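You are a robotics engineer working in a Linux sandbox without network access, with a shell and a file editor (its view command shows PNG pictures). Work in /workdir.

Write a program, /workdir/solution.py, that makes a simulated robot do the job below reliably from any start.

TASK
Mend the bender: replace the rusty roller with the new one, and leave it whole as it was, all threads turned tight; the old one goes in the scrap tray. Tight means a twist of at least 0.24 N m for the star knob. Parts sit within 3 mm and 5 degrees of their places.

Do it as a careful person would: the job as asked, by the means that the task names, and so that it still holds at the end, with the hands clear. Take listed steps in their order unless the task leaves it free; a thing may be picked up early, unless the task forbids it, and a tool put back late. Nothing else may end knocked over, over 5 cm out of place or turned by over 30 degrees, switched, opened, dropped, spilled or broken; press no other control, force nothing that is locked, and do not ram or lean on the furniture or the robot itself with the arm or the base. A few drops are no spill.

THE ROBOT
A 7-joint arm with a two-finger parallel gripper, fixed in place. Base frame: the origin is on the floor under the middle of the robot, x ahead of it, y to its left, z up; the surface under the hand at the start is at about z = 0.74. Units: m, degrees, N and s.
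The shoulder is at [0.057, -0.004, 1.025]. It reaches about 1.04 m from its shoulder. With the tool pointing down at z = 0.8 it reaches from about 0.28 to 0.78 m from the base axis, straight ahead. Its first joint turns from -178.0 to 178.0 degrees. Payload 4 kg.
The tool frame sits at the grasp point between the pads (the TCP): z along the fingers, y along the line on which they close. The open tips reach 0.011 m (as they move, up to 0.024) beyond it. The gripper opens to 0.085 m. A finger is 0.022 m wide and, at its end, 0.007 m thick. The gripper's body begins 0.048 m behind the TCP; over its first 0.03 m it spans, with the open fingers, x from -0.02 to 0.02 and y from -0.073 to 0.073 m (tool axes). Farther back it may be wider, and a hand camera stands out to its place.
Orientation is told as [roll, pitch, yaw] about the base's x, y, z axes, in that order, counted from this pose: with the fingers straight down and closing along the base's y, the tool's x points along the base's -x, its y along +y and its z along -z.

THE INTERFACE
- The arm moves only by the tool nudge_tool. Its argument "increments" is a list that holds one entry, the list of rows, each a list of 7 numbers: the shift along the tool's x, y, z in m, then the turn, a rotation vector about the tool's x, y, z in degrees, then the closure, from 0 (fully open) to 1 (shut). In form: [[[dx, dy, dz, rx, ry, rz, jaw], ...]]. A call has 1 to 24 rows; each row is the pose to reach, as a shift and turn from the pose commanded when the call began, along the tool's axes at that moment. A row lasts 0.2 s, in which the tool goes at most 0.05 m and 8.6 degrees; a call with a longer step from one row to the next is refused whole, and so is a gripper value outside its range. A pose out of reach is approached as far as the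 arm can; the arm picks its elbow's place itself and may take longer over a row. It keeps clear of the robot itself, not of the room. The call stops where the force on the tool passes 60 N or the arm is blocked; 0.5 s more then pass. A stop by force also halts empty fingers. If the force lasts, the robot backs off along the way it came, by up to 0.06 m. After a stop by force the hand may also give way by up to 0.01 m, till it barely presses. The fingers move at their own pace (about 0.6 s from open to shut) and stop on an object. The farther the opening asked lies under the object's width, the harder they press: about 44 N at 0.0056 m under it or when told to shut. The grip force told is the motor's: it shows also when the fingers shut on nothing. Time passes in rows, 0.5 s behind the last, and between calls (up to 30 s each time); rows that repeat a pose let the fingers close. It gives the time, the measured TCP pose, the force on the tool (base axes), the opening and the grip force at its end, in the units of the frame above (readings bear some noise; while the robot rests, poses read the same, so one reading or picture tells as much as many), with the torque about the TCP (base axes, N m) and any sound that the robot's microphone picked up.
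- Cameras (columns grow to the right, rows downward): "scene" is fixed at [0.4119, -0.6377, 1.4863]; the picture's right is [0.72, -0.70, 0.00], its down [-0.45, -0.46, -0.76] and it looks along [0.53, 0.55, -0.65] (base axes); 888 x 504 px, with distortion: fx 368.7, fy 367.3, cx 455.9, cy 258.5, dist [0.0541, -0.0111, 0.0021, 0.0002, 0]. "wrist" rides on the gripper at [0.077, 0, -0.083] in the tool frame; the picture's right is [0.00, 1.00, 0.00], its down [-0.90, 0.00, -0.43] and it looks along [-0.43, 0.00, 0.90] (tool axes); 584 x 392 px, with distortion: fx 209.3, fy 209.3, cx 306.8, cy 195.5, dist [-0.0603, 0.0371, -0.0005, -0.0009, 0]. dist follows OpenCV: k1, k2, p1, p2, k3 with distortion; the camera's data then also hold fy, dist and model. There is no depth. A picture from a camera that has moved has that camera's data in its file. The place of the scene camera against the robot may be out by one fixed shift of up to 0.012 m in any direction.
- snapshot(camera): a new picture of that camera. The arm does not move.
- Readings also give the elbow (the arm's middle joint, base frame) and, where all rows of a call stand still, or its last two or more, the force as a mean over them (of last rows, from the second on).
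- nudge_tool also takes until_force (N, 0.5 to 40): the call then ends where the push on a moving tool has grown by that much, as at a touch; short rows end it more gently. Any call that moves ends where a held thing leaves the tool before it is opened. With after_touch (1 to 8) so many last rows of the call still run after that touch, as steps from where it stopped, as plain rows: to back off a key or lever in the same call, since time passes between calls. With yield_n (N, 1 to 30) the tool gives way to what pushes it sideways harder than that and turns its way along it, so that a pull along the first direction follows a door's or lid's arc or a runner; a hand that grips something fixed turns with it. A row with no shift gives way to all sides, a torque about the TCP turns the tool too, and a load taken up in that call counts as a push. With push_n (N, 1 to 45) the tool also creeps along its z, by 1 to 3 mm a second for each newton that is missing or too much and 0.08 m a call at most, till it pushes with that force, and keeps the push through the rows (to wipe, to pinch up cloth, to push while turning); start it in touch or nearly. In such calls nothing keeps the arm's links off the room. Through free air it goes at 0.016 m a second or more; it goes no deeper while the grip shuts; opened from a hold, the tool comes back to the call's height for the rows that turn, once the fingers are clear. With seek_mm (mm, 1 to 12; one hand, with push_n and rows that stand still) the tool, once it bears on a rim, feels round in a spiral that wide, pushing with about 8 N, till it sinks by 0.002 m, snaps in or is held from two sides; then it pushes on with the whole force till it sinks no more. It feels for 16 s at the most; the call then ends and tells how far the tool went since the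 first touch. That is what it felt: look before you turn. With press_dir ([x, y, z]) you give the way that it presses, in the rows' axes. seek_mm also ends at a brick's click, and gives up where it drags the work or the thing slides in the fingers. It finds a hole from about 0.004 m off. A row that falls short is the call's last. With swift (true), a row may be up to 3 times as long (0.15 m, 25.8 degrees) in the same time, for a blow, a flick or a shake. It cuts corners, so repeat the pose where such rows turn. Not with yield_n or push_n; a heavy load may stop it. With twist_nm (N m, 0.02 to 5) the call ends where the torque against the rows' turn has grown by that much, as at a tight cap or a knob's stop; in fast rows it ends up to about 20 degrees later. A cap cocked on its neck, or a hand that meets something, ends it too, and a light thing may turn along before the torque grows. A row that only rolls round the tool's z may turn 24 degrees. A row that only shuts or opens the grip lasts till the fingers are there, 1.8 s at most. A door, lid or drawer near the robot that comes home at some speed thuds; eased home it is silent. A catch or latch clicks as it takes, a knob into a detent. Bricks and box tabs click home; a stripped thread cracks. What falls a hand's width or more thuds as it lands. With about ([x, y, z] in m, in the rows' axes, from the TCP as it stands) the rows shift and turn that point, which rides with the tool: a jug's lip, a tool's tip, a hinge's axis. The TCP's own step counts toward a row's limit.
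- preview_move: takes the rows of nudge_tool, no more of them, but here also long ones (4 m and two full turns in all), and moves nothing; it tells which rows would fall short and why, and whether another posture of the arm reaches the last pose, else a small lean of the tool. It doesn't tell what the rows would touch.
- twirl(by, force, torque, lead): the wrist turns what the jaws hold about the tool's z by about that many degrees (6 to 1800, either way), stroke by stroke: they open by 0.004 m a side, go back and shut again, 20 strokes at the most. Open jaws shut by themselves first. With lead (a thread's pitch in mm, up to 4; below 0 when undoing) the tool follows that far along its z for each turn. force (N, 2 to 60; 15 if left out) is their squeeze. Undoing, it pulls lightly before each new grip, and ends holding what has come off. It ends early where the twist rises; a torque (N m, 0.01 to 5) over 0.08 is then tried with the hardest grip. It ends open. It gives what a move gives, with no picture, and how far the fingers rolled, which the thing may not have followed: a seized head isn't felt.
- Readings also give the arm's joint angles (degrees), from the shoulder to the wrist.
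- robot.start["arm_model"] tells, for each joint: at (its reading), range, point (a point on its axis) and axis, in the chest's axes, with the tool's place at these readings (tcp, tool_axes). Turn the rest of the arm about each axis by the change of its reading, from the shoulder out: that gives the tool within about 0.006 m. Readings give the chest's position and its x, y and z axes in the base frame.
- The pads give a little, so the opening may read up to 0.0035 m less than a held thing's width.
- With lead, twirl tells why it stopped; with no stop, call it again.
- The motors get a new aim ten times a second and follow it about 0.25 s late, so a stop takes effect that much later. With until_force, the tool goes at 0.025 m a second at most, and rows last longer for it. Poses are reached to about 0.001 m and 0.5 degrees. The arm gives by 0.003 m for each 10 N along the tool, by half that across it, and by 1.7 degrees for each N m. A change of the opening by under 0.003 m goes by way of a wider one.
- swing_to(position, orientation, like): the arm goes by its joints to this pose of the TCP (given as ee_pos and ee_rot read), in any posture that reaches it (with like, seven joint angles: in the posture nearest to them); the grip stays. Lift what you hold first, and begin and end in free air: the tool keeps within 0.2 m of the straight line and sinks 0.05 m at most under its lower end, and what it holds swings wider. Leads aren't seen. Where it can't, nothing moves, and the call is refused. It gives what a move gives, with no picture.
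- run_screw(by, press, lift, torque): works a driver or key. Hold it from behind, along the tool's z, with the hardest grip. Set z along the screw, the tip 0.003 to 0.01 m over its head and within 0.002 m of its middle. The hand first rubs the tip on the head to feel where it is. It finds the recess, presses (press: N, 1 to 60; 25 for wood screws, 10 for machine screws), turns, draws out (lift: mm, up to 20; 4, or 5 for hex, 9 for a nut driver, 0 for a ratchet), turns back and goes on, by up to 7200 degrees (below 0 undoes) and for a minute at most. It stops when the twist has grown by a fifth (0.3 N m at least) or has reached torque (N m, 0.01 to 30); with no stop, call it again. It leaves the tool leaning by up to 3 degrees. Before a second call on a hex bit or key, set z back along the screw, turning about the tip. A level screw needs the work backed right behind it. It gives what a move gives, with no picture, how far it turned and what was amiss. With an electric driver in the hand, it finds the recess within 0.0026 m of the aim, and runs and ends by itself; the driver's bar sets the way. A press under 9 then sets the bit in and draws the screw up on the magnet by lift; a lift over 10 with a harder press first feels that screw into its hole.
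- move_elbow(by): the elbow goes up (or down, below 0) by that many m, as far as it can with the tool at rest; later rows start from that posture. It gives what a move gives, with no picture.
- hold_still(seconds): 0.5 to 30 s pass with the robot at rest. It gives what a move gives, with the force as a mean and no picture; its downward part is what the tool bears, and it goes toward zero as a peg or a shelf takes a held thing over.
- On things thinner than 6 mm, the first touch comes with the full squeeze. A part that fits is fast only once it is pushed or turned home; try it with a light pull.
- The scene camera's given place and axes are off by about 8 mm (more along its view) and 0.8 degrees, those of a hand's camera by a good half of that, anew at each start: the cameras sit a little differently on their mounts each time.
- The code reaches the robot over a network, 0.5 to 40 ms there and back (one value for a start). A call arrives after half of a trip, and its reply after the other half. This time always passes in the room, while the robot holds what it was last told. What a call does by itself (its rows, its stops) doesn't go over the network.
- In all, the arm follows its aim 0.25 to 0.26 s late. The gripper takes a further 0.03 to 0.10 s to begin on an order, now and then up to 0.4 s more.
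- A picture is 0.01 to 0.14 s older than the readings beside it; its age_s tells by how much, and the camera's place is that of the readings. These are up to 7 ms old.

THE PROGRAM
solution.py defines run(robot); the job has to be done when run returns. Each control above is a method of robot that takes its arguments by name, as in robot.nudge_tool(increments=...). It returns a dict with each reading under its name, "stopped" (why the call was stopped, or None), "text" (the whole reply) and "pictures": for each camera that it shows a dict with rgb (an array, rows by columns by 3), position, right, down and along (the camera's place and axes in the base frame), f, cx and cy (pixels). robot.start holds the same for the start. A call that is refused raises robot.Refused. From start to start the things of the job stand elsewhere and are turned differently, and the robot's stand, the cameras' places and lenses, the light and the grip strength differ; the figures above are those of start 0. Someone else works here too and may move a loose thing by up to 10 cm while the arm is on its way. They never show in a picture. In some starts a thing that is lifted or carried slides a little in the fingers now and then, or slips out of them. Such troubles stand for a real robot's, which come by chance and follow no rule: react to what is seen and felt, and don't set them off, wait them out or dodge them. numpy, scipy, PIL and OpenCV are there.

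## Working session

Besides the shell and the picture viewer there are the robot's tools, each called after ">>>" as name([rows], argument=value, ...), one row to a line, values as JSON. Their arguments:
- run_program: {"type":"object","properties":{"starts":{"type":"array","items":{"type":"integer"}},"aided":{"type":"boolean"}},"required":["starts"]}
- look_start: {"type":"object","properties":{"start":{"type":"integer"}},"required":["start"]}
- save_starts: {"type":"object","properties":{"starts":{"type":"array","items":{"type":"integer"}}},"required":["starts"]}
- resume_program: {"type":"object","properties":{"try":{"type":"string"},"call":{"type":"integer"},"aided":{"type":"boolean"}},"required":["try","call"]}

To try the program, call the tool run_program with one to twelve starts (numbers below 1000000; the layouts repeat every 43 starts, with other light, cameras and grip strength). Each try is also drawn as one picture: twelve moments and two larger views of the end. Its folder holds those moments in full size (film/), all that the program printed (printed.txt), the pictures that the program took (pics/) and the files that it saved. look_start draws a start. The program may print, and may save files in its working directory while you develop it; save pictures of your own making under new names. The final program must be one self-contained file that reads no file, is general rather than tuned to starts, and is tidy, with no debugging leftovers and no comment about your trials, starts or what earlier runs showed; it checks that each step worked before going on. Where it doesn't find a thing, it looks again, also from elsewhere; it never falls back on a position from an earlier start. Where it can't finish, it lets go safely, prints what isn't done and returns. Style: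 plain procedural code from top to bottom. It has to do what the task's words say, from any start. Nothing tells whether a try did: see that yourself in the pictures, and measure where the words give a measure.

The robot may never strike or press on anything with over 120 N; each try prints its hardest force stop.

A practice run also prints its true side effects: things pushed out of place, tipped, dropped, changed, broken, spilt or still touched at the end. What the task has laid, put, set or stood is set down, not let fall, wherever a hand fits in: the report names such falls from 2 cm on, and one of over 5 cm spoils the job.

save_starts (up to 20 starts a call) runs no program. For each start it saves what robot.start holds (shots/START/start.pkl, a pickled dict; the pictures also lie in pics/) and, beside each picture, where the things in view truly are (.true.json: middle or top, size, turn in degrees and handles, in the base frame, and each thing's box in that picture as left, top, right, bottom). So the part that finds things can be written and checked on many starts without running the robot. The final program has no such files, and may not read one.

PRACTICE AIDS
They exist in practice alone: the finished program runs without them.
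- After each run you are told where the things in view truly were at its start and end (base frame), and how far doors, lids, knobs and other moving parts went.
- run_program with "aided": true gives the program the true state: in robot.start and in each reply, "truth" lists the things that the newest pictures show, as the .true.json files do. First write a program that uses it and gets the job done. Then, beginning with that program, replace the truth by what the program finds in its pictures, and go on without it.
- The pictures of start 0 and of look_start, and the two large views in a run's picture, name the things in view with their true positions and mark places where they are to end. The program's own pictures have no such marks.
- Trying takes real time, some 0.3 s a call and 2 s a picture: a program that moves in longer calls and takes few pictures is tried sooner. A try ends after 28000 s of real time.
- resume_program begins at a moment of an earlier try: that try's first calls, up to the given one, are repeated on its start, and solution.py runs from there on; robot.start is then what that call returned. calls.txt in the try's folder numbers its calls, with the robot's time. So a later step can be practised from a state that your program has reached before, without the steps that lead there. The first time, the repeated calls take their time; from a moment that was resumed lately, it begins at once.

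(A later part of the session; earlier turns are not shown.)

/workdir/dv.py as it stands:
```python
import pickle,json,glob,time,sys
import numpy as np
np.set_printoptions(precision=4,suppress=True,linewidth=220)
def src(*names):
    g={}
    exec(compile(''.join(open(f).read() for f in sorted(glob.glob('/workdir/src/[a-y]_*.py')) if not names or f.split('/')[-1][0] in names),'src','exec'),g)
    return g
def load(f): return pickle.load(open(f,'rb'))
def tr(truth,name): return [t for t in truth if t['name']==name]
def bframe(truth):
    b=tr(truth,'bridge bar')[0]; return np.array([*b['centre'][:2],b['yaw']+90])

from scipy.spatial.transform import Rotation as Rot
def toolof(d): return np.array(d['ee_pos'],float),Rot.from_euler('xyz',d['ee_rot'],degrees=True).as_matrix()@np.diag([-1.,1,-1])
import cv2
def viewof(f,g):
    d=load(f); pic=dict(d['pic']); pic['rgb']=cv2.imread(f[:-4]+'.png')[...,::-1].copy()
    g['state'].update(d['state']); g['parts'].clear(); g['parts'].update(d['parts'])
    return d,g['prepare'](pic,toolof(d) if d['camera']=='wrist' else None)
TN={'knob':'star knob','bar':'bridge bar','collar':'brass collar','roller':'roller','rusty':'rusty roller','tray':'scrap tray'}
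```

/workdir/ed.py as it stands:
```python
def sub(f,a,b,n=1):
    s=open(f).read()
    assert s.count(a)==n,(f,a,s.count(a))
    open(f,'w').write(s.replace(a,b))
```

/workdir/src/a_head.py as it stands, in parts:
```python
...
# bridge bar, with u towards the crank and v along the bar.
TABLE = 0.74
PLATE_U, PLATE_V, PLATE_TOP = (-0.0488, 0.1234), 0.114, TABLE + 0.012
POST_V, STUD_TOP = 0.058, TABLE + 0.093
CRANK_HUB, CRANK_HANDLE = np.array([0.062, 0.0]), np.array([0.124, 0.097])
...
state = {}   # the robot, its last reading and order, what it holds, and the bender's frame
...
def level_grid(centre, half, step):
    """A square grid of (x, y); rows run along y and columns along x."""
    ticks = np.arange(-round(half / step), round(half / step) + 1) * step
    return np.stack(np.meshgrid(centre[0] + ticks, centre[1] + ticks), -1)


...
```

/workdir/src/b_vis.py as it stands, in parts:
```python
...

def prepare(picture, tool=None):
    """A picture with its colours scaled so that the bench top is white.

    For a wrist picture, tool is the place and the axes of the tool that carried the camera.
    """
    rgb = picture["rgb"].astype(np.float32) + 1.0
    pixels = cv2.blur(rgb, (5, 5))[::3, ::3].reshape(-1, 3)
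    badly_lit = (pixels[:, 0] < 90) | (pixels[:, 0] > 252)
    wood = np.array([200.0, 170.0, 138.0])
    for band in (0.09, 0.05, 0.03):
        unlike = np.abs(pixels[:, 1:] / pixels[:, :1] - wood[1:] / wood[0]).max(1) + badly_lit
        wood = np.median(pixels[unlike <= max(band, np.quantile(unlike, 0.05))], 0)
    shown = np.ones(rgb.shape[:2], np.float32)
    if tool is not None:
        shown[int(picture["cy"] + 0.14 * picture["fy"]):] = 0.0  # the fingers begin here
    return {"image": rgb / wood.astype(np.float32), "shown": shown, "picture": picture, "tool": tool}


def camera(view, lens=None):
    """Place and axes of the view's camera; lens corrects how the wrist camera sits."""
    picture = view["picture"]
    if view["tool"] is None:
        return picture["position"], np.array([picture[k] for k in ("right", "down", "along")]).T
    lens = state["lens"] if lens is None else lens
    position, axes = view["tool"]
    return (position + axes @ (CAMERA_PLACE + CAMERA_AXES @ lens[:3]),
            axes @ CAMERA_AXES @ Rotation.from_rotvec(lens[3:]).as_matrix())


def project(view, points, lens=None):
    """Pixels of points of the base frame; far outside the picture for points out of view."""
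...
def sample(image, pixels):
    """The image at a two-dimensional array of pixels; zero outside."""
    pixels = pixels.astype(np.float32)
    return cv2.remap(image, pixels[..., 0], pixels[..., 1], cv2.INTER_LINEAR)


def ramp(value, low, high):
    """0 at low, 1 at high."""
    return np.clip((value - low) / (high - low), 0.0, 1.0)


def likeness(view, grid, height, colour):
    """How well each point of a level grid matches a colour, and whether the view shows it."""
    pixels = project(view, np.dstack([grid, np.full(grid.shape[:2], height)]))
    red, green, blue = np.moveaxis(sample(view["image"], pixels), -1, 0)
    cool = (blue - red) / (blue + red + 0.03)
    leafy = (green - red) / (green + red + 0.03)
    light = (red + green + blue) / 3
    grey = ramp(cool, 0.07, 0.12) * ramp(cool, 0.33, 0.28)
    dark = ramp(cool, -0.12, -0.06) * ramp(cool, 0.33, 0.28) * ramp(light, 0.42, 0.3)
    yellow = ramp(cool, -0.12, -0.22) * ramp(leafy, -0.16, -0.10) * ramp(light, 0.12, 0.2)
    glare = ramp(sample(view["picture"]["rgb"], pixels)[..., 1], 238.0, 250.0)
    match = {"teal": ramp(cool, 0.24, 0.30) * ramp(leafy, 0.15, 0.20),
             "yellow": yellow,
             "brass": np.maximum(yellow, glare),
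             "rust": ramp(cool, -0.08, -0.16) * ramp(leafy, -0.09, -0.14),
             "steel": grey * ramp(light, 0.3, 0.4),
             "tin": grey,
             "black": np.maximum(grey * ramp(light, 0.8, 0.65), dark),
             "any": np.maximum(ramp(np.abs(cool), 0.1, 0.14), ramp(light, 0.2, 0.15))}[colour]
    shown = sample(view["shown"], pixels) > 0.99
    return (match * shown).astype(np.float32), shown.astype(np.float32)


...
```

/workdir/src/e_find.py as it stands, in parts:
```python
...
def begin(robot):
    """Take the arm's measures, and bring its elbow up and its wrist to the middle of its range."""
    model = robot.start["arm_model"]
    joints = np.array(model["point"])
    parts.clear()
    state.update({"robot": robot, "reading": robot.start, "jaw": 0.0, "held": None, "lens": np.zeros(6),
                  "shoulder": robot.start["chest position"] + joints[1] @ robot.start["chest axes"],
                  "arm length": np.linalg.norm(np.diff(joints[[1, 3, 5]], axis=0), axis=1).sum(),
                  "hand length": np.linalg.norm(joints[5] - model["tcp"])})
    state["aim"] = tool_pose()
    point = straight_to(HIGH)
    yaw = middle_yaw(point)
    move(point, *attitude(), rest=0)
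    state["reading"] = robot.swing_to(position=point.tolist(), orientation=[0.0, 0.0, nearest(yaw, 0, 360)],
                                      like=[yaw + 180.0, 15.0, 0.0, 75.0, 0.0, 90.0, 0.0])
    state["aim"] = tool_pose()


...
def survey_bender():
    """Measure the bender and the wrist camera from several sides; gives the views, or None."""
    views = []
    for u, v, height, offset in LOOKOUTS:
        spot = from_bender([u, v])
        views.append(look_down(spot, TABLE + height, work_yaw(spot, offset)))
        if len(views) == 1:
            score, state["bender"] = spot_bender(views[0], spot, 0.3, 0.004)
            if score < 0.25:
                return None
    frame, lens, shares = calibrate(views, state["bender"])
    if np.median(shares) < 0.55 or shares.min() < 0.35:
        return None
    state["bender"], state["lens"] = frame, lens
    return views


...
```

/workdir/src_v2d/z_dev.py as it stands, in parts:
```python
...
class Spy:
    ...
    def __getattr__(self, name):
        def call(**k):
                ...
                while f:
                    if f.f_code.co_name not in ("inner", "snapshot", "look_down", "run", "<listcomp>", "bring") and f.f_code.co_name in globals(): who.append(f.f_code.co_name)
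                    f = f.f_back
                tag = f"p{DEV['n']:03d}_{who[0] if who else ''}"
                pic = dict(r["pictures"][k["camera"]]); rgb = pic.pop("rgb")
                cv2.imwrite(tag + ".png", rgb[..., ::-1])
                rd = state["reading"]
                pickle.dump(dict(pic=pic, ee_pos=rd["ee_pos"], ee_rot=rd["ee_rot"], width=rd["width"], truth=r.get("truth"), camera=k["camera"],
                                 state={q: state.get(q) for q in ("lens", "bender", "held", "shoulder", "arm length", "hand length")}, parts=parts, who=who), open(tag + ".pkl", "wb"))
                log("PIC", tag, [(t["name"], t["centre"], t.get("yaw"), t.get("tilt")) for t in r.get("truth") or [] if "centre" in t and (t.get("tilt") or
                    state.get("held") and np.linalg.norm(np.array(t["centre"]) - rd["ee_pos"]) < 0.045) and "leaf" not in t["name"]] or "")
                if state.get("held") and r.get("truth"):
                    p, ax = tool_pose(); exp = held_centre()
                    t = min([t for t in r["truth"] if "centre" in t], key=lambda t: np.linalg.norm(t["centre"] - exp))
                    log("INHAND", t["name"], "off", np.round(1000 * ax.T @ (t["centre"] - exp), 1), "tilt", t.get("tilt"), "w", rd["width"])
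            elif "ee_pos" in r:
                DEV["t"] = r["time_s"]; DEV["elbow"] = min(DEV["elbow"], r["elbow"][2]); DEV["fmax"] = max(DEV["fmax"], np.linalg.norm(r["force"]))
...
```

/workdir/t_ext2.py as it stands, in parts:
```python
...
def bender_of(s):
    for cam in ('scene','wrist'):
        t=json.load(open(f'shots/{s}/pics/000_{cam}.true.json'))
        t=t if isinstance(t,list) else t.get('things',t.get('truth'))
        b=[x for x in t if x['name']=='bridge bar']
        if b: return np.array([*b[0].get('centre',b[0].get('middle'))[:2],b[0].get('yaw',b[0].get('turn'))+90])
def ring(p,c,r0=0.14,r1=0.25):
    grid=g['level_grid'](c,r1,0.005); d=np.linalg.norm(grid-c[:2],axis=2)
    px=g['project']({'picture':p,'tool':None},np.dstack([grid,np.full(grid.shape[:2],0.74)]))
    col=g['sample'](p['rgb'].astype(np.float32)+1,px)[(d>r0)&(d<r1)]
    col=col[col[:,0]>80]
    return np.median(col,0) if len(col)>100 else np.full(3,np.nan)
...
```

```bash
cd /workdir && cp -r src src_v2e && python3 - <<'E'
from ed import sub
s=open('src/b_vis.py').read()
a=s.index('def prepare('); b=s.index('def camera(')
s=s[:a]+s[b:]
s=s.replace('''def ramp(value, low, high):''','''def sample_level(view, image, grid, height):
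    """An image of a view at the points of a level grid."""
    return sample(image, project(view, np.dstack([grid, np.full(grid.shape[:2], height)])))


def colour_below(view):
    """The commonest colour that a wrist view shows under its camera."""
    grid = level_grid(camera(view)[0], 0.2, 0.01)
    shown = sample_level(view, view["shown"], grid, TABLE) > 0.99
    return np.median(sample_level(view, view["picture"]["rgb"], grid, TABLE)[shown], 0) + 1.0


def prepare(picture, tool=None):
    """A picture with its colours scaled so that the bench top is white.

    For a wrist picture, tool is the place and the axes of the tool that carried the camera.
    """
    rgb = picture["rgb"].astype(np.float32) + 1.0
    view, wood = {"shown": np.ones(rgb.shape[:2], np.float32), "picture": picture, "tool": tool}, WOOD
    if tool is not None:
        view["shown"][int(picture["cy"] + 0.14 * picture["fy"]):] = 0.0  # the fingers begin here
        wood = colour_below(view) if state["wood"] is None else state["wood"]
    pixels = cv2.blur(rgb, (5, 5))[::3, ::3].reshape(-1, 3)
    badly_lit = (pixels[:, 0] < 90) | (pixels[:, 0] > 252)
    for band in (0.09, 0.05, 0.03):
        unlike = np.abs(pixels[:, 1:] / pixels[:, :1] - wood[1:] / wood[0]).max(1) + badly_lit
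        wood = np.median(pixels[unlike <= max(band, np.quantile(unlike, 0.05))], 0)
    return {**view, "image": rgb / wood}


def ramp(value, low, high):''')
open('src/b_vis.py','w').write(s)
sub('src/a_head.py','''TABLE = 0.74
''','''TABLE = 0.74
WOOD = np.array([200.0, 170.0, 138.0])   # about the bench top's red, green and blue
''')
sub('src/e_find.py','''"held": None, "lens": np.zeros(6),
''','''"held": None,
                  "lens": np.zeros(6), "wood": None,
''')
sub('src/e_find.py','''            if score < 0.25:
                return None
''','''            if score < 0.25:
                return None
            state["wood"] = colour_below(views[0])
''')
sub('src/z_dev.py','''("lens", "bender",''','''("lens", "wood", "bender",''')
E
cat > t_bal.py <<'E'
import cv2,pickle,numpy as np,collections,glob,sys,os
from multiprocessing import Pool
from dv import *
cv2.setNumThreads(1)
G={'new':src()}
g0={}; exec(''.join(open(f).read() for f in sorted(glob.glob('/workdir/src_v2e/[a-y]_*.py'))),g0); G['old']=g0
KIND={'star knob':'knob','bridge bar':'bar','brass collar':'collar','roller':'roller','rusty roller':'rusty','scrap tray':'tray'}
def work(r):
    out=[]; wood=None
    fs=sorted(glob.glob(r+'/p*.pkl'))
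    for f in fs:
        d=load(f)
        if d['camera']!='wrist' or not d.get('truth') or 'state' not in d or d['state'].get('lens') is None: continue
        who=d['who'][0] if d.get('who') else ''
        pic=dict(d['pic']); pic['rgb']=cv2.imread(f[:-4]+'.png')[...,::-1].copy(); V={}
        for k,g in G.items():
            g['state'].update(d['state']); g['state']['wood']=wood
            V[k]=g['prepare'](pic,toolof(d))
        if who=='survey_bender' and wood is None:
            wood=G['new']['colour_below'](V['new']); b=bframe(d['truth']) if tr(d['truth'],'bridge bar') else None
            if b is not None: out.append((f,'bender',who,*[G[k]['spot_bender'](V[k],b,0.2,0.004)[0] for k in ('old','new')]))
        w=[(pic['rgb'][0,0]+1.0)/V[k]['image'][0,0] for k in ('old','new')]
        out.append((f,'chroma',who,w[0][2]/w[0][0],w[1][2]/w[1][0])); out.append((f,'bright',who,1,w[1][0]/w[0][0]))
        if who not in ('examine','pick_loose','inspect_post','find_tray','scrapped'): continue
        cam=G['new']['camera'](V['new'])[0]
        for t in d['truth']:
            k=KIND.get(t['name'])
            if not k or 'centre' not in t or t.get('tilt'): continue
            c=np.array(t['centre'])
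            if (k=='tray')!=(who=='find_tray') and not (who=='scrapped' and k in('tray','rusty')): continue
            if np.hypot(*(c-cam)[:2])>(0.2 if k=='tray' else 0.045): continue
            base=c[2]-G['new']['KINDS'][k]['height']/2
            s=[max([x[0] for x in G[n]['spot_things'](V[n],k,c,0.012,base)],default=0.4) for n in ('old','new')]
            out.append((f,k+('^' if c[2]>0.77 else ''),who,*s))
    return out
if __name__=='__main__':
    runs=[r for n in sys.argv[1:] for r in sorted(glob.glob(f'runs/{n}_start*'))]
    with Pool(2) as P: R=sum(P.map(work,runs,1),[])
    pickle.dump(R,open('bal.pkl','wb'))
    q=[0,1,10,50,90,99,100]
    for k in sorted({x[1] for x in R}):
        a=np.array([x[3:] for x in R if x[1]==k],float)
        print(f'{k:8s}',len(a),'old',np.percentile(a[:,0],q[:4]).round(2),'new',np.percentile(a[:,1],q[:4]).round(2),'diff',np.percentile(a[:,1]-a[:,0],q).round(2))
E
time python3 t_bal.py 018 019 023 026 027 028 037
```

```text
bar      106 old [0.75 0.76 0.86 0.92] new [0.78 0.79 0.86 0.92] diff [-0.02 -0.02 -0.    0.    0.01  0.13  0.14]
bar^     190 old [0.55 0.55 0.63 0.78] new [0.55 0.56 0.63 0.78] diff [-0.02 -0.01 -0.    0.    0.01  0.02  0.04]
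bender   74 old [0.05 0.33 0.46 0.49] new [0.44 0.45 0.47 0.49] diff [-0.01 -0.01 -0.01 -0.    0.    0.12  0.42]
bright   3207 old [1. 1. 1. 1.] new [0.63 0.9  0.96 1.  ] diff [-0.37 -0.1  -0.04 -0.    0.    0.16  1.1 ]
chroma   3207 old [0.59 0.61 0.66 0.72] new [0.53 0.6  0.66 0.73] diff [-0.2  -0.02 -0.    0.    0.03  0.06  0.13]
collar   71 old [0.69 0.83 0.91 0.92] new [0.69 0.84 0.91 0.93] diff [-0.   -0.   -0.    0.    0.02  0.02  0.02]
collar^  353 old [0.4 0.4 0.4 0.4] new [0.4 0.4 0.4 0.4] diff [-0.01 -0.01 -0.    0.    0.    0.02  0.04]
knob     124 old [0.75 0.76 0.8  0.83] new [0.75 0.76 0.79 0.83] diff [-0.04 -0.02 -0.    0.    0.    0.02  0.02]
knob^    249 old [0.59 0.63 0.68 0.76] new [0.59 0.62 0.67 0.75] diff [-0.06 -0.05 -0.03 -0.    0.    0.02  0.02]
roller   81 old [0.4  0.58 0.94 0.95] new [0.4  0.58 0.93 0.95] diff [-0.03 -0.02 -0.   -0.    0.    0.    0.  ]
roller^  360 old [0.4 0.4 0.4 0.4] new [0.4 0.4 0.4 0.4] diff [-0.07 -0.04 -0.01  0.    0.    0.    0.03]
rusty    91 old [0.87 0.87 0.9  0.92] new [0.89 0.89 0.9  0.92] diff [-0.   -0.   -0.    0.    0.01  0.03  0.03]
rusty^   109 old [0.4 0.4 0.4 0.4] new [0.4 0.4 0.4 0.4] diff [-0.    0.    0.    0.    0.    0.03  0.06]
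tray     147 old [0.67 0.7  0.75 0.78] new [0.67 0.7  0.75 0.78] diff [-0.03 -0.03 -0.    0.    0.    0.04  0.05]
real	8m29.682s
user	15m16.471s
sys	0m8.821s
```

```bash
cd /workdir && python3 - <<'E'
import pickle,collections
R=pickle.load(open('bal.pkl','rb'))
b=sorted([(round(float(x[4]),2),x[0][5:]) for x in R if x[1]=='bright'])
print(b[:22]); print(b[-8:])
print([(x[0][5:],round(x[3],2),round(x[4],2)) for x in R if x[1]=='roller' and x[4]<0.85])
print([(x[0][5:],round(x[3],2),round(x[4],2)) for x in R if x[1] in('knob^','bar^') and x[4]<0.62])
E
```

```text
[(0.63, '023_start152/p060_search_views.pkl'), (0.66, '018_start93/p002_rough_benders.pkl'), (0.66, '019_start135/p043_examine.pkl'), (0.72, '018_start105/p002_rough_benders.pkl'), (0.85, '037_start182/p023_examine.pkl'), (0.86, '037_start182/p016_park.pkl'), (0.87, '037_start182/p027_examine.pkl'), (0.87, '037_start524/p023_examine.pkl'), (0.88, '019_start135/p038_search_views.pkl'), (0.88, '023_start143/p036_scrapped.pkl'), (0.88, '023_start143/p072_scrapped.pkl'), (0.88, '037_start524/p016_park.pkl'), (0.89, '019_start139/p034_.pkl'), (0.89, '023_start152/p056_search_views.pkl'), (0.89, '028_start180/p031_examine.pkl'), (0.89, '037_start182/p021_inspect_post.pkl'), (0.89, '037_start182/p025_inspect_post.pkl'), (0.89, '037_start182/p026_inspect_post.pkl'), (0.9, '018_start105/p019_park.pkl'), (0.9, '018_start105/p030_examine.pkl'), (0.9, '018_start105/p041_pick_loose.pkl'), (0.9, '018_start115/p017_park.pkl')]
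[(1.61, '037_start621/p015_wide_views.pkl'), (1.61, '037_start621/p018_wide_views.pkl'), (1.62, '037_start621/p002_survey_bender.pkl'), (1.62, '037_start621/p005_survey_bender.pkl'), (1.62, '037_start621/p014_survey_bender.pkl'), (1.62, '037_start621/p017_survey_bender.pkl'), (1.95, '037_start621/p011_survey_bender.pkl'), (2.1, '037_start621/p012_wide_views.pkl')]
[('023_start142/p036_pick_loose.pkl', 0.4, 0.4), ('037_start534/p020_pick_loose.pkl', 0.63, 0.63)]
[('023_start143/p012_inspect_post.pkl', 0.55, 0.57), ('023_start145/p012_inspect_post.pkl', 0.58, 0.58), ('023_start149/p012_inspect_post.pkl', 0.57, 0.57), ('026_start156/p012_inspect_post.pkl', 0.56, 0.56), ('027_start166/p012_inspect_post.pkl', 0.57, 0.57), ('027_start167/p012_inspect_post.pkl', 0.56, 0.56), ('027_start167/p012_inspect_post.pkl', 0.59, 0.59), ('027_start171/p012_inspect_post.pkl', 0.56, 0.57), ('027_start171/p012_inspect_post.pkl', 0.63, 0.62), ('028_start161/p012_inspect_post.pkl', 0.58, 0.58), ('028_start171/p012_inspect_post.pkl', 0.57, 0.57), ('028_start171/p038_inspect_post.pkl', 0.61, 0.62), ('028_start174/p012_inspect_post.pkl', 0.57, 0.57), ('028_start178/p012_inspect_post.pkl', 0.61, 0.61), ('037_start508/p012_inspect_post.pkl', 0.57, 0.57), ('037_start515/p012_inspect_post.pkl', 0.55, 0.56), ('037_start515/p041_inspect_post.pkl', 0.58, 0.6), ('037_start524/p012_inspect_post.pkl', 0.55, 0.57), ('037_start565/p012_inspect_post.pkl', 0.55, 0.55), ('037_start633/p012_inspect_post.pkl', 0.57, 0.57)]
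```

```bash
cd /workdir && python3 - <<'E'
from ed import sub
sub('src/b_vis.py','''def sample_level(view, image, grid, height):
    """An image of a view at the points of a level grid."""
    return sample(image, project(view, np.dstack([grid, np.full(grid.shape[:2], height)])))
''','''def grid_pixels(view, grid, height):
    """Pixels of a level grid at a height."""
    return project(view, np.dstack([grid, np.full(grid.shape[:2], height)]))
''')
sub('src/b_vis.py','''    grid = level_grid(camera(view)[0], 0.2, 0.01)
    shown = sample_level(view, view["shown"], grid, TABLE) > 0.99
    return np.median(sample_level(view, view["picture"]["rgb"], grid, TABLE)[shown], 0) + 1.0
''','''    pixels = grid_pixels(view, level_grid(camera(view)[0], 0.2, 0.01), TABLE)
    return np.median(sample(view["picture"]["rgb"], pixels)[sample(view["shown"], pixels) > 0.99], 0) + 1.0
''')
sub('src/b_vis.py','''    pixels = project(view, np.dstack([grid, np.full(grid.shape[:2], height)]))
    red,''','''    pixels = grid_pixels(view, grid, height)
    red,''')
E
./mk.sh
```

```text
1350 solution.py
```

>>> run_program(starts=[621,5,21,1], aided=true)

```text
start 621: the program ran to its end; ended at 974 s after 530 calls; force stops 0; side effects: none; picture: runs/038_start621/film.png
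truly, at the start (base frame, m): roller middle [0.688, 0.133, 0.776], turned -90.0 degrees; brass collar middle [0.688, 0.133, 0.799], turned -90.0 degrees; roller middle [0.762, 0.273, 0.756], turned 110.0 degrees; brass collar middle [0.688, 0.017, 0.799], turned -90.0 degrees; bridge bar middle [0.688, 0.075, 0.811], turned -90.0 degrees; star knob middle [0.688, 0.133, 0.827], turned -90.0 degrees; star knob middle [0.688, 0.017, 0.827], turned -90.0 degrees; rusty roller middle [0.688, 0.017, 0.776], turned -90.0 degrees; scrap tray top [0.698, -0.255, 0.744], turned -90.0 degrees; bender crank middle [0.769, 0.104, 0.823], turned to 0.0 degrees (shut 0.0, open 360.0)
truly, at the end (base frame, m): roller middle [0.688, 0.133, 0.776], turned -90.0 degrees; brass collar middle [0.688, 0.133, 0.799], turned -90.0 degrees; roller middle [0.688, 0.017, 0.776], turned 160.0 degrees; brass collar middle [0.688, 0.017, 0.799], turned -115.0 degrees; bridge bar middle [0.689, 0.075, 0.811], turned -90.0 degrees; star knob middle [0.688, 0.133, 0.827], turned -121.0 degrees; star knob middle [0.688, 0.017, 0.827], turned -119.0 degrees; rusty roller middle [0.702, -0.253, 0.76], turned -90.0 degrees; scrap tray top [0.698, -0.255, 0.744], turned -90.0 degrees; bender crank middle [0.769, 0.104, 0.823], turned to 0.0 degrees (shut 0.0, open 360.0); scrap tray middle [0.698, -0.255, 0.757], turned -90.0 degrees
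truly, parts that move: bender crank turns from 0 (shut) to 360 (open) degrees: 0 at the start, 0 to 0 on the way, 0 at the end
The bender is mended, and the rusty roller is in the scrap tray.

start 5: the program ran to its end; ended at 912 s after 507 calls; force stops 0; side effects: none; picture: runs/038_start5/film.png
truly, at the start (base frame, m): roller middle [0.638, 0.183, 0.776], turned -90.0 degrees; brass collar middle [0.638, 0.183, 0.799], turned -90.0 degrees; roller middle [0.501, 0.351, 0.756], turned 23.0 degrees; brass collar middle [0.638, 0.067, 0.799], turned -90.0 degrees; bridge bar middle [0.638, 0.125, 0.811], turned -90.0 degrees; star knob middle [0.638, 0.183, 0.827], turned -90.0 degrees; star knob middle [0.638, 0.067, 0.827], turned -90.0 degrees; rusty roller middle [0.638, 0.067, 0.776], turned -90.0 degrees; scrap tray top [0.648, -0.205, 0.744], turned -90.0 degrees; bender crank middle [0.719, 0.154, 0.823], turned to 0.0 degrees (shut 0.0, open 360.0); scrap tray middle [0.648, -0.205, 0.757], turned -90.0 degrees
truly, at the end (base frame, m): roller middle [0.638, 0.183, 0.776], turned -90.0 degrees; brass collar middle [0.638, 0.183, 0.799], turned -90.0 degrees; roller middle [0.638, 0.067, 0.776], turned 23.0 degrees; brass collar middle [0.638, 0.067, 0.799], turned -121.0 degrees; bridge bar middle [0.639, 0.125, 0.811], turned -90.0 degrees; star knob middle [0.638, 0.183, 0.827], turned 62.0 degrees; star knob middle [0.638, 0.067, 0.827], turned 96.0 degrees; rusty roller middle [0.645, -0.205, 0.76], turned -90.0 degrees; scrap tray top [0.648, -0.205, 0.744], turned -90.0 degrees; bender crank middle [0.719, 0.154, 0.823], turned to 0.0 degrees (shut 0.0, open 360.0); scrap tray middle [0.648, -0.205, 0.757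], turned -90.0 degrees
truly, parts that move: bender crank turns from 0 (shut) to 360 (open) degrees: 0 at the start, 0 to 0 on the way, 0 at the end
The bender is mended, and the rusty roller is in the scrap tray.

start 21: the program ran to its end; ended at 909 s after 492 calls; force stops 0; side effects: none; picture: runs/038_start21/film.png
truly, at the start (base frame, m): roller middle [0.638, 0.033, 0.776], turned -90.0 degrees; brass collar middle [0.638, 0.033, 0.799], turned -90.0 degrees; roller middle [0.691, 0.159, 0.756], turned -163.0 degrees; brass collar middle [0.638, -0.083, 0.799], turned -90.0 degrees; bridge bar middle [0.638, -0.025, 0.811], turned -90.0 degrees; star knob middle [0.638, 0.033, 0.827], turned -90.0 degrees; star knob middle [0.638, -0.083, 0.827], turned -90.0 degrees; rusty roller middle [0.638, -0.083, 0.776], turned -90.0 degrees; scrap tray top [0.648, -0.355, 0.744], turned -90.0 degrees; bender crank middle [0.719, 0.004, 0.823], turned to 0.0 degrees (shut 0.0, open 360.0)
truly, at the end (base frame, m): roller middle [0.638, 0.033, 0.776], turned -90.0 degrees; brass collar middle [0.638, 0.033, 0.799], turned -90.0 degrees; roller middle [0.638, -0.083, 0.776], turned -164.0 degrees; brass collar middle [0.638, -0.083, 0.799], turned -90.0 degrees; bridge bar middle [0.639, -0.025, 0.811], turned -90.0 degrees; star knob middle [0.638, 0.033, 0.827], turned -154.0 degrees; star knob middle [0.638, -0.083, 0.827], turned -155.0 degrees; rusty roller middle [0.647, -0.353, 0.76], turned -90.0 degrees; scrap tray top [0.648, -0.355, 0.744], turned -90.0 degrees; bender crank middle [0.719, 0.004, 0.823], turned to 0.0 degrees (shut 0.0, open 360.0); scrap tray middle [0.648, -0.355, 0.757], turned -90.0 degrees
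truly, parts that move: bender crank turns from 0 (shut) to 360 (open) degrees: 0 at the start, 0 to 0 on the way, 0 at the end
The bender is mended, and the rusty roller is in the scrap tray.

start 1: the program ran to its end; ended at 923 s after 511 calls; force stops 0; side effects: none; picture: runs/038_start1/film.png
truly, at the start (base frame, m): roller middle [0.638, 0.083, 0.776], turned -90.0 degrees; brass collar middle [0.638, 0.083, 0.799], turned -90.0 degrees; roller middle [0.44, 0.086, 0.756], turned 116.0 degrees; brass collar middle [0.638, -0.033, 0.799], turned -90.0 degrees; bridge bar middle [0.638, 0.025, 0.811], turned -90.0 degrees; star knob middle [0.638, 0.083, 0.827], turned -90.0 degrees; star knob middle [0.638, -0.033, 0.827], turned -90.0 degrees; rusty roller middle [0.638, -0.033, 0.776], turned -90.0 degrees; scrap tray top [0.648, -0.305, 0.744], turned -90.0 degrees; bender crank middle [0.719, 0.054, 0.823], turned to 0.0 degrees (shut 0.0, open 360.0)
truly, at the end (base frame, m): roller middle [0.638, 0.083, 0.776], turned -90.0 degrees; brass collar middle [0.638, 0.083, 0.799], turned -90.0 degrees; roller middle [0.638, -0.033, 0.776], turned 115.0 degrees; brass collar middle [0.638, -0.033, 0.799], turned -90.0 degrees; bridge bar middle [0.638, 0.024, 0.811], turned -90.0 degrees; star knob middle [0.638, 0.083, 0.827], turned -114.0 degrees; star knob middle [0.638, -0.033, 0.827], turned -122.0 degrees; rusty roller middle [0.648, -0.305, 0.76], turned -90.0 degrees; scrap tray top [0.648, -0.305, 0.744], turned -90.0 degrees; bender crank middle [0.719, 0.054, 0.823], turned to 0.0 degrees (shut 0.0, open 360.0); scrap tray middle [0.648, -0.305, 0.757], turned -90.0 degrees
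truly, parts that move: bender crank turns from 0 (shut) to 360 (open) degrees: 0 at the start, 0 to 0 on the way, 0 at the end
The bender is mended, and the rusty roller is in the scrap tray.
```

>>> save_starts(starts=[640,641,642,643,644,645,646,647,648,649,650,651,652,653,654,655,656,657,658,659])

```text
shots/640: start.pkl, pics/000_scene.true.json, pics/000_wrist.true.json
shots/641: start.pkl, pics/000_scene.true.json, pics/000_wrist.true.json
shots/642: start.pkl, pics/000_scene.true.json, pics/000_wrist.true.json
shots/643: start.pkl, pics/000_scene.true.json, pics/000_wrist.true.json
shots/644: start.pkl, pics/000_scene.true.json, pics/000_wrist.true.json
shots/645: start.pkl, pics/000_scene.true.json, pics/000_wrist.true.json
shots/646: start.pkl, pics/000_scene.true.json, pics/000_wrist.true.json
shots/647: start.pkl, pics/000_scene.true.json, pics/000_wrist.true.json
shots/648: start.pkl, pics/000_scene.true.json, pics/000_wrist.true.json
shots/649: start.pkl, pics/000_scene.true.json, pics/000_wrist.true.json
shots/650: start.pkl, pics/000_scene.true.json, pics/000_wrist.true.json
shots/651: start.pkl, pics/000_scene.true.json, pics/000_wrist.true.json
shots/652: start.pkl, pics/000_scene.true.json, pics/000_wrist.true.json
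shots/653: start.pkl, pics/000_scene.true.json, pics/000_wrist.true.json
shots/654: start.pkl, pics/000_scene.true.json, pics/000_wrist.true.json
shots/655: start.pkl, pics/000_scene.true.json, pics/000_wrist.true.json
shots/656: start.pkl, pics/000_scene.true.json, pics/000_wrist.true.json
shots/657: start.pkl, pics/000_scene.true.json, pics/000_wrist.true.json
shots/658: start.pkl, pics/000_scene.true.json, pics/000_wrist.true.json
shots/659: start.pkl, pics/000_scene.true.json, pics/000_wrist.true.json
```

>>> save_starts(starts=[660,661,662,663,664,665,666,667,668,669,670,671,672,673,674,675,676,677,678,679])

```text
shots/660: start.pkl, pics/000_scene.true.json, pics/000_wrist.true.json
shots/661: start.pkl, pics/000_scene.true.json, pics/000_wrist.true.json
shots/662: start.pkl, pics/000_scene.true.json, pics/000_wrist.true.json
shots/663: start.pkl, pics/000_scene.true.json, pics/000_wrist.true.json
shots/664: start.pkl, pics/000_scene.true.json, pics/000_wrist.true.json
shots/665: start.pkl, pics/000_scene.true.json, pics/000_wrist.true.json
shots/666: start.pkl, pics/000_scene.true.json, pics/000_wrist.true.json
shots/667: start.pkl, pics/000_scene.true.json, pics/000_wrist.true.json
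shots/668: start.pkl, pics/000_scene.true.json, pics/000_wrist.true.json
shots/669: start.pkl, pics/000_scene.true.json, pics/000_wrist.true.json
shots/670: start.pkl, pics/000_scene.true.json, pics/000_wrist.true.json
shots/671: start.pkl, pics/000_scene.true.json, pics/000_wrist.true.json
shots/672: start.pkl, pics/000_scene.true.json, pics/000_wrist.true.json
shots/673: start.pkl, pics/000_scene.true.json, pics/000_wrist.true.json
shots/674: start.pkl, pics/000_scene.true.json, pics/000_wrist.true.json
shots/675: start.pkl, pics/000_scene.true.json, pics/000_wrist.true.json
shots/676: start.pkl, pics/000_scene.true.json, pics/000_wrist.true.json
shots/677: start.pkl, pics/000_scene.true.json, pics/000_wrist.true.json
shots/678: start.pkl, pics/000_scene.true.json, pics/000_wrist.true.json
shots/679: start.pkl, pics/000_scene.true.json, pics/000_wrist.true.json
```

>>> save_starts(starts=[680,681,682,683,684,685,686,687,688,689,690,691,692,693,694,695,696,697,698,699])

```text
shots/680: start.pkl, pics/000_scene.true.json, pics/000_wrist.true.json
shots/681: start.pkl, pics/000_scene.true.json, pics/000_wrist.true.json
shots/682: start.pkl, pics/000_scene.true.json, pics/000_wrist.true.json
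shots/683: start.pkl, pics/000_scene.true.json, pics/000_wrist.true.json
shots/684: start.pkl, pics/000_scene.true.json, pics/000_wrist.true.json
shots/685: start.pkl, pics/000_scene.true.json, pics/000_wrist.true.json
shots/686: start.pkl, pics/000_scene.true.json, pics/000_wrist.true.json
shots/687: start.pkl, pics/000_scene.true.json, pics/000_wrist.true.json
shots/688: start.pkl, pics/000_scene.true.json, pics/000_wrist.true.json
shots/689: start.pkl, pics/000_scene.true.json, pics/000_wrist.true.json
shots/690: start.pkl, pics/000_scene.true.json, pics/000_wrist.true.json
shots/691: start.pkl, pics/000_scene.true.json, pics/000_wrist.true.json
shots/692: start.pkl, pics/000_scene.true.json, pics/000_wrist.true.json
shots/693: start.pkl, pics/000_scene.true.json, pics/000_wrist.true.json
shots/694: start.pkl, pics/000_scene.true.json, pics/000_wrist.true.json
shots/695: start.pkl, pics/000_scene.true.json, pics/000_wrist.true.json
shots/696: start.pkl, pics/000_scene.true.json, pics/000_wrist.true.json
shots/697: start.pkl, pics/000_scene.true.json, pics/000_wrist.true.json
shots/698: start.pkl, pics/000_scene.true.json, pics/000_wrist.true.json
shots/699: start.pkl, pics/000_scene.true.json, pics/000_wrist.true.json
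```

>>> save_starts(starts=[700,701,702,703,704,705,706,707,708,709,710,711,712,713,714,715,716,717,718,719])

```text
shots/700: start.pkl, pics/000_scene.true.json, pics/000_wrist.true.json
shots/701: start.pkl, pics/000_scene.true.json, pics/000_wrist.true.json
shots/702: start.pkl, pics/000_scene.true.json, pics/000_wrist.true.json
shots/703: start.pkl, pics/000_scene.true.json, pics/000_wrist.true.json
shots/704: start.pkl, pics/000_scene.true.json, pics/000_wrist.true.json
shots/705: start.pkl, pics/000_scene.true.json, pics/000_wrist.true.json
shots/706: start.pkl, pics/000_scene.true.json, pics/000_wrist.true.json
shots/707: start.pkl, pics/000_scene.true.json, pics/000_wrist.true.json
shots/708: start.pkl, pics/000_scene.true.json, pics/000_wrist.true.json
shots/709: start.pkl, pics/000_scene.true.json, pics/000_wrist.true.json
shots/710: start.pkl, pics/000_scene.true.json, pics/000_wrist.true.json
shots/711: start.pkl, pics/000_scene.true.json, pics/000_wrist.true.json
shots/712: start.pkl, pics/000_scene.true.json, pics/000_wrist.true.json
shots/713: start.pkl, pics/000_scene.true.json, pics/000_wrist.true.json
shots/714: start.pkl, pics/000_scene.true.json, pics/000_wrist.true.json
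shots/715: start.pkl, pics/000_scene.true.json, pics/000_wrist.true.json
shots/716: start.pkl, pics/000_scene.true.json, pics/000_wrist.true.json
shots/717: start.pkl, pics/000_scene.true.json, pics/000_wrist.true.json
shots/718: start.pkl, pics/000_scene.true.json, pics/000_wrist.true.json
shots/719: start.pkl, pics/000_scene.true.json, pics/000_wrist.true.json
```

>>> save_starts(starts=[720,721,722,723,724,725,726,727,728,729,730,731,732,733,734,735,736,737,738,739])

```text
shots/720: start.pkl, pics/000_scene.true.json, pics/000_wrist.true.json
shots/721: start.pkl, pics/000_scene.true.json, pics/000_wrist.true.json
shots/722: start.pkl, pics/000_scene.true.json, pics/000_wrist.true.json
shots/723: start.pkl, pics/000_scene.true.json, pics/000_wrist.true.json
shots/724: start.pkl, pics/000_scene.true.json, pics/000_wrist.true.json
shots/725: start.pkl, pics/000_scene.true.json, pics/000_wrist.true.json
shots/726: start.pkl, pics/000_scene.true.json, pics/000_wrist.true.json
shots/727: start.pkl, pics/000_scene.true.json, pics/000_wrist.true.json
shots/728: start.pkl, pics/000_scene.true.json, pics/000_wrist.true.json
shots/729: start.pkl, pics/000_scene.true.json, pics/000_wrist.true.json
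shots/730: start.pkl, pics/000_scene.true.json, pics/000_wrist.true.json
shots/731: start.pkl, pics/000_scene.true.json, pics/000_wrist.true.json
shots/732: start.pkl, pics/000_scene.true.json, pics/000_wrist.true.json
shots/733: start.pkl, pics/000_scene.true.json, pics/000_wrist.true.json
shots/734: start.pkl, pics/000_scene.true.json, pics/000_wrist.true.json
shots/735: start.pkl, pics/000_scene.true.json, pics/000_wrist.true.json
shots/736: start.pkl, pics/000_scene.true.json, pics/000_wrist.true.json
shots/737: start.pkl, pics/000_scene.true.json, pics/000_wrist.true.json
shots/738: start.pkl, pics/000_scene.true.json, pics/000_wrist.true.json
shots/739: start.pkl, pics/000_scene.true.json, pics/000_wrist.true.json
```

>>> save_starts(starts=[740,741,742,743,744,745,746,747,748,749,750,751,752,753,754,755,756,757,758,759])

```text
shots/740: start.pkl, pics/000_scene.true.json, pics/000_wrist.true.json
shots/741: start.pkl, pics/000_scene.true.json, pics/000_wrist.true.json
shots/742: start.pkl, pics/000_scene.true.json, pics/000_wrist.true.json
shots/743: start.pkl, pics/000_scene.true.json, pics/000_wrist.true.json
shots/744: start.pkl, pics/000_scene.true.json, pics/000_wrist.true.json
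shots/745: start.pkl, pics/000_scene.true.json, pics/000_wrist.true.json
shots/746: start.pkl, pics/000_scene.true.json, pics/000_wrist.true.json
shots/747: start.pkl, pics/000_scene.true.json, pics/000_wrist.true.json
shots/748: start.pkl, pics/000_scene.true.json, pics/000_wrist.true.json
shots/749: start.pkl, pics/000_scene.true.json, pics/000_wrist.true.json
shots/750: start.pkl, pics/000_scene.true.json, pics/000_wrist.true.json
shots/751: start.pkl, pics/000_scene.true.json, pics/000_wrist.true.json
shots/752: start.pkl, pics/000_scene.true.json, pics/000_wrist.true.json
shots/753: start.pkl, pics/000_scene.true.json, pics/000_wrist.true.json
shots/754: start.pkl, pics/000_scene.true.json, pics/000_wrist.true.json
shots/755: start.pkl, pics/000_scene.true.json, pics/000_wrist.true.json
shots/756: start.pkl, pics/000_scene.true.json, pics/000_wrist.true.json
shots/757: start.pkl, pics/000_scene.true.json, pics/000_wrist.true.json
shots/758: start.pkl, pics/000_scene.true.json, pics/000_wrist.true.json
shots/759: start.pkl, pics/000_scene.true.json, pics/000_wrist.true.json
```

>>> save_starts(starts=[760,761,762,763,764,765,766,767,768,769,770,771,772,773,774,775,776,777,778,779])

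```text
shots/760: start.pkl, pics/000_scene.true.json, pics/000_wrist.true.json
shots/761: start.pkl, pics/000_scene.true.json, pics/000_wrist.true.json
shots/762: start.pkl, pics/000_scene.true.json, pics/000_wrist.true.json
shots/763: start.pkl, pics/000_scene.true.json, pics/000_wrist.true.json
shots/764: start.pkl, pics/000_scene.true.json, pics/000_wrist.true.json
shots/765: start.pkl, pics/000_scene.true.json, pics/000_wrist.true.json
shots/766: start.pkl, pics/000_scene.true.json, pics/000_wrist.true.json
shots/767: start.pkl, pics/000_scene.true.json, pics/000_wrist.true.json
shots/768: start.pkl, pics/000_scene.true.json, pics/000_wrist.true.json
shots/769: start.pkl, pics/000_scene.true.json, pics/000_wrist.true.json
shots/770: start.pkl, pics/000_scene.true.json, pics/000_wrist.true.json
shots/771: start.pkl, pics/000_scene.true.json, pics/000_wrist.true.json
shots/772: start.pkl, pics/000_scene.true.json, pics/000_wrist.true.json
shots/773: start.pkl, pics/000_scene.true.json, pics/000_wrist.true.json
shots/774: start.pkl, pics/000_scene.true.json, pics/000_wrist.true.json
shots/775: start.pkl, pics/000_scene.true.json, pics/000_wrist.true.json
shots/776: start.pkl, pics/000_scene.true.json, pics/000_wrist.true.json
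shots/777: start.pkl, pics/000_scene.true.json, pics/000_wrist.true.json
shots/778: start.pkl, pics/000_scene.true.json, pics/000_wrist.true.json
shots/779: start.pkl, pics/000_scene.true.json, pics/000_wrist.true.json
```

>>> save_starts(starts=[780,781,782,783,784,785,786,787,788,789,790,791,792,793,794,795,796,797,798,799])

```text
shots/780: start.pkl, pics/000_scene.true.json, pics/000_wrist.true.json
shots/781: start.pkl, pics/000_scene.true.json, pics/000_wrist.true.json
shots/782: start.pkl, pics/000_scene.true.json, pics/000_wrist.true.json
shots/783: start.pkl, pics/000_scene.true.json, pics/000_wrist.true.json
shots/784: start.pkl, pics/000_scene.true.json, pics/000_wrist.true.json
shots/785: start.pkl, pics/000_scene.true.json, pics/000_wrist.true.json
shots/786: start.pkl, pics/000_scene.true.json, pics/000_wrist.true.json
shots/787: start.pkl, pics/000_scene.true.json, pics/000_wrist.true.json
shots/788: start.pkl, pics/000_scene.true.json, pics/000_wrist.true.json
shots/789: start.pkl, pics/000_scene.true.json, pics/000_wrist.true.json
shots/790: start.pkl, pics/000_scene.true.json, pics/000_wrist.true.json
shots/791: start.pkl, pics/000_scene.true.json, pics/000_wrist.true.json
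shots/792: start.pkl, pics/000_scene.true.json, pics/000_wrist.true.json
shots/793: start.pkl, pics/000_scene.true.json, pics/000_wrist.true.json
shots/794: start.pkl, pics/000_scene.true.json, pics/000_wrist.true.json
shots/795: start.pkl, pics/000_scene.true.json, pics/000_wrist.true.json
shots/796: start.pkl, pics/000_scene.true.json, pics/000_wrist.true.json
shots/797: start.pkl, pics/000_scene.true.json, pics/000_wrist.true.json
shots/798: start.pkl, pics/000_scene.true.json, pics/000_wrist.true.json
shots/799: start.pkl, pics/000_scene.true.json, pics/000_wrist.true.json
```

>>> save_starts(starts=[800,801,802,803,804,805,806,807,808,809,810,811,812,813,814,815,816,817,818,819])

```text
shots/800: start.pkl, pics/000_scene.true.json, pics/000_wrist.true.json
shots/801: start.pkl, pics/000_scene.true.json, pics/000_wrist.true.json
shots/802: start.pkl, pics/000_scene.true.json, pics/000_wrist.true.json
shots/803: start.pkl, pics/000_scene.true.json, pics/000_wrist.true.json
shots/804: start.pkl, pics/000_scene.true.json, pics/000_wrist.true.json
shots/805: start.pkl, pics/000_scene.true.json, pics/000_wrist.true.json
shots/806: start.pkl, pics/000_scene.true.json, pics/000_wrist.true.json
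shots/807: start.pkl, pics/000_scene.true.json, pics/000_wrist.true.json
shots/808: start.pkl, pics/000_scene.true.json, pics/000_wrist.true.json
shots/809: start.pkl, pics/000_scene.true.json, pics/000_wrist.true.json
shots/810: start.pkl, pics/000_scene.true.json, pics/000_wrist.true.json
shots/811: start.pkl, pics/000_scene.true.json, pics/000_wrist.true.json
shots/812: start.pkl, pics/000_scene.true.json, pics/000_wrist.true.json
shots/813: start.pkl, pics/000_scene.true.json, pics/000_wrist.true.json
shots/814: start.pkl, pics/000_scene.true.json, pics/000_wrist.true.json
shots/815: start.pkl, pics/000_scene.true.json, pics/000_wrist.true.json
shots/816: start.pkl, pics/000_scene.true.json, pics/000_wrist.true.json
shots/817: start.pkl, pics/000_scene.true.json, pics/000_wrist.true.json
shots/818: start.pkl, pics/000_scene.true.json, pics/000_wrist.true.json
shots/819: start.pkl, pics/000_scene.true.json, pics/000_wrist.true.json
```

>>> save_starts(starts=[820,821,822,823,824,825,826,827,828,829,830,831,832,833,834,835,836,837,838,839])

```text
shots/820: start.pkl, pics/000_scene.true.json, pics/000_wrist.true.json
shots/821: start.pkl, pics/000_scene.true.json, pics/000_wrist.true.json
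shots/822: start.pkl, pics/000_scene.true.json, pics/000_wrist.true.json
shots/823: start.pkl, pics/000_scene.true.json, pics/000_wrist.true.json
shots/824: start.pkl, pics/000_scene.true.json, pics/000_wrist.true.json
shots/825: start.pkl, pics/000_scene.true.json, pics/000_wrist.true.json
shots/826: start.pkl, pics/000_scene.true.json, pics/000_wrist.true.json
shots/827: start.pkl, pics/000_scene.true.json, pics/000_wrist.true.json
shots/828: start.pkl, pics/000_scene.true.json, pics/000_wrist.true.json
shots/829: start.pkl, pics/000_scene.true.json, pics/000_wrist.true.json
shots/830: start.pkl, pics/000_scene.true.json, pics/000_wrist.true.json
shots/831: start.pkl, pics/000_scene.true.json, pics/000_wrist.true.json
shots/832: start.pkl, pics/000_scene.true.json, pics/000_wrist.true.json
shots/833: start.pkl, pics/000_scene.true.json, pics/000_wrist.true.json
shots/834: start.pkl, pics/000_scene.true.json, pics/000_wrist.true.json
shots/835: start.pkl, pics/000_scene.true.json, pics/000_wrist.true.json
shots/836: start.pkl, pics/000_scene.true.json, pics/000_wrist.true.json
shots/837: start.pkl, pics/000_scene.true.json, pics/000_wrist.true.json
shots/838: start.pkl, pics/000_scene.true.json, pics/000_wrist.true.json
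shots/839: start.pkl, pics/000_scene.true.json, pics/000_wrist.true.json
```

```bash
cd /workdir && cat > t_ext3.py <<'E'
import cv2,numpy as np,json
from t_ext2 import *
rows=[]
for s in list(range(43))+list(range(500,840)):
    st=load(f'shots/{s}/start.pkl'); b=bender_of(s)
    if b is None: print('no bar in view',s); continue
    p=st['pictures']['wrist']; rgb=p['rgb']; t=ring(p,b)
    gr=rgb.astype(np.float32).mean(2); h,wd=gr.shape
    dark=gr[int(h*.85):,:]; m=cv2.erode((cv2.blur(dark,(5,5))<70).astype(np.uint8),np.ones((7,7)))>0
    noise=np.std((dark-cv2.blur(dark,(3,3)))[m]) if m.any() else np.nan
    gx=np.abs(cv2.Sobel(gr,cv2.CV_32F,1,0,ksize=1)); gb=np.abs(cv2.Sobel(cv2.GaussianBlur(gr,(0,0),2),cv2.CV_32F,1,0,ksize=1))
    e=gb>np.quantile(gb,0.995); sharp=np.median(gx[e]/gb[e])
    u=ring(st['pictures']['scene'],b)
    rows.append([s,t[0],t[1]/t[0],t[2]/t[0],t[1]/t[0]-0.62*t[2]/t[0],noise,sharp,(rgb[...,0]>252).mean(),np.median(dark[m]),p['f'],u[0],u[2]/u[0]])
R=np.array(rows); np.save('ext3.npy',R)
for k,nm in enumerate('R g/r b/r tint noise sharp sat black f sR sb/r'.split(),1):
    o=[i for i in np.argsort(R[:,k]) if np.isfinite(R[i,k])]; print(nm,[(int(R[i,0]),round(float(R[i,k]),2)) for i in o[:4]],'med',round(np.nanmedian(R[:,k]),3),[(int(R[i,0]),round(float(R[i,k]),2)) for i in o[-4:]])
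E
python3 t_ext3.py
```

```text
R [(709, 85.04), (540, 129.31), (710, 134.51), (693, 139.11)] med 181.391 [(574, 231.75), (508, 241.31), (832, 243.08), (706, 243.69)]
g/r [(621, 0.75), (786, 0.78), (541, 0.81), (625, 0.81)] med 0.878 [(524, 0.94), (514, 0.95), (548, 0.95), (5, 0.96)]
b/r [(621, 0.55), (786, 0.57), (633, 0.61), (541, 0.62)] med 0.727 [(515, 0.84), (36, 0.84), (21, 0.84), (5, 0.86)]
tint [(534, 0.39), (691, 0.4), (676, 0.4), (793, 0.4)] med 0.427 [(627, 0.45), (744, 0.45), (518, 0.46), (640, 0.47)]
noise [(584, 0.74), (722, 0.75), (588, 0.76), (672, 0.77)] med 1.23 [(811, 2.43), (834, 2.5), (567, 2.82), (807, 2.88)]
sharp [(565, 1.63), (42, 1.64), (719, 1.65), (676, 1.66)] med 1.979 [(712, 2.33), (40, 2.33), (603, 2.36), (702, 2.37)]
sat [(801, 0.0), (39, 0.0), (830, 0.0), (829, 0.0)] med 0.0 [(714, 0.19), (820, 0.26), (508, 0.31), (832, 0.35)]
black [(709, 6.33), (830, 13.67), (701, 14.67), (645, 14.67)] med 22.667 [(706, 38.0), (814, 38.33), (685, 39.33), (642, 42.0)]
f [(0, 209.3), (1, 209.3), (2, 209.3), (3, 209.3)] med 209.3 [(836, 209.3), (837, 209.3), (838, 209.3), (839, 209.3)]
sR [(582, 126.91), (5, 128.1), (540, 128.88), (734, 133.25)] med 172.686 [(625, 228.38), (30, 229.02), (685, 242.45), (15, 251.27)]
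sb/r [(1, 0.5), (788, 0.6), (821, 0.62), (794, 0.63)] med 0.722 [(676, 0.84), (749, 0.85), (781, 0.88), (21, 0.9)]
```

```bash
cd /workdir && python3 - <<'E'
import cv2,numpy as np
S=[709,786,832,706,820,807,640,642]
ims=[]
for s in S:
    im=cv2.resize(cv2.imread(f'shots/{s}/pics/000_wrist.png'),(292,196),interpolation=cv2.INTER_AREA); cv2.putText(im,str(s),(4,18),0,0.6,(0,0,255),2); ims.append(im)
cv2.imwrite('v/ext.png',np.vstack([np.hstack(ims[i:i+4]) for i in (0,4)]))
from ed import sub
sub('src/b_vis.py','''(pixels[:, 0] < 90) |''','''(pixels[:, 0] < 0.45 * wood[0]) |''')
E
./mk.sh
```

```text
1350 solution.py
```

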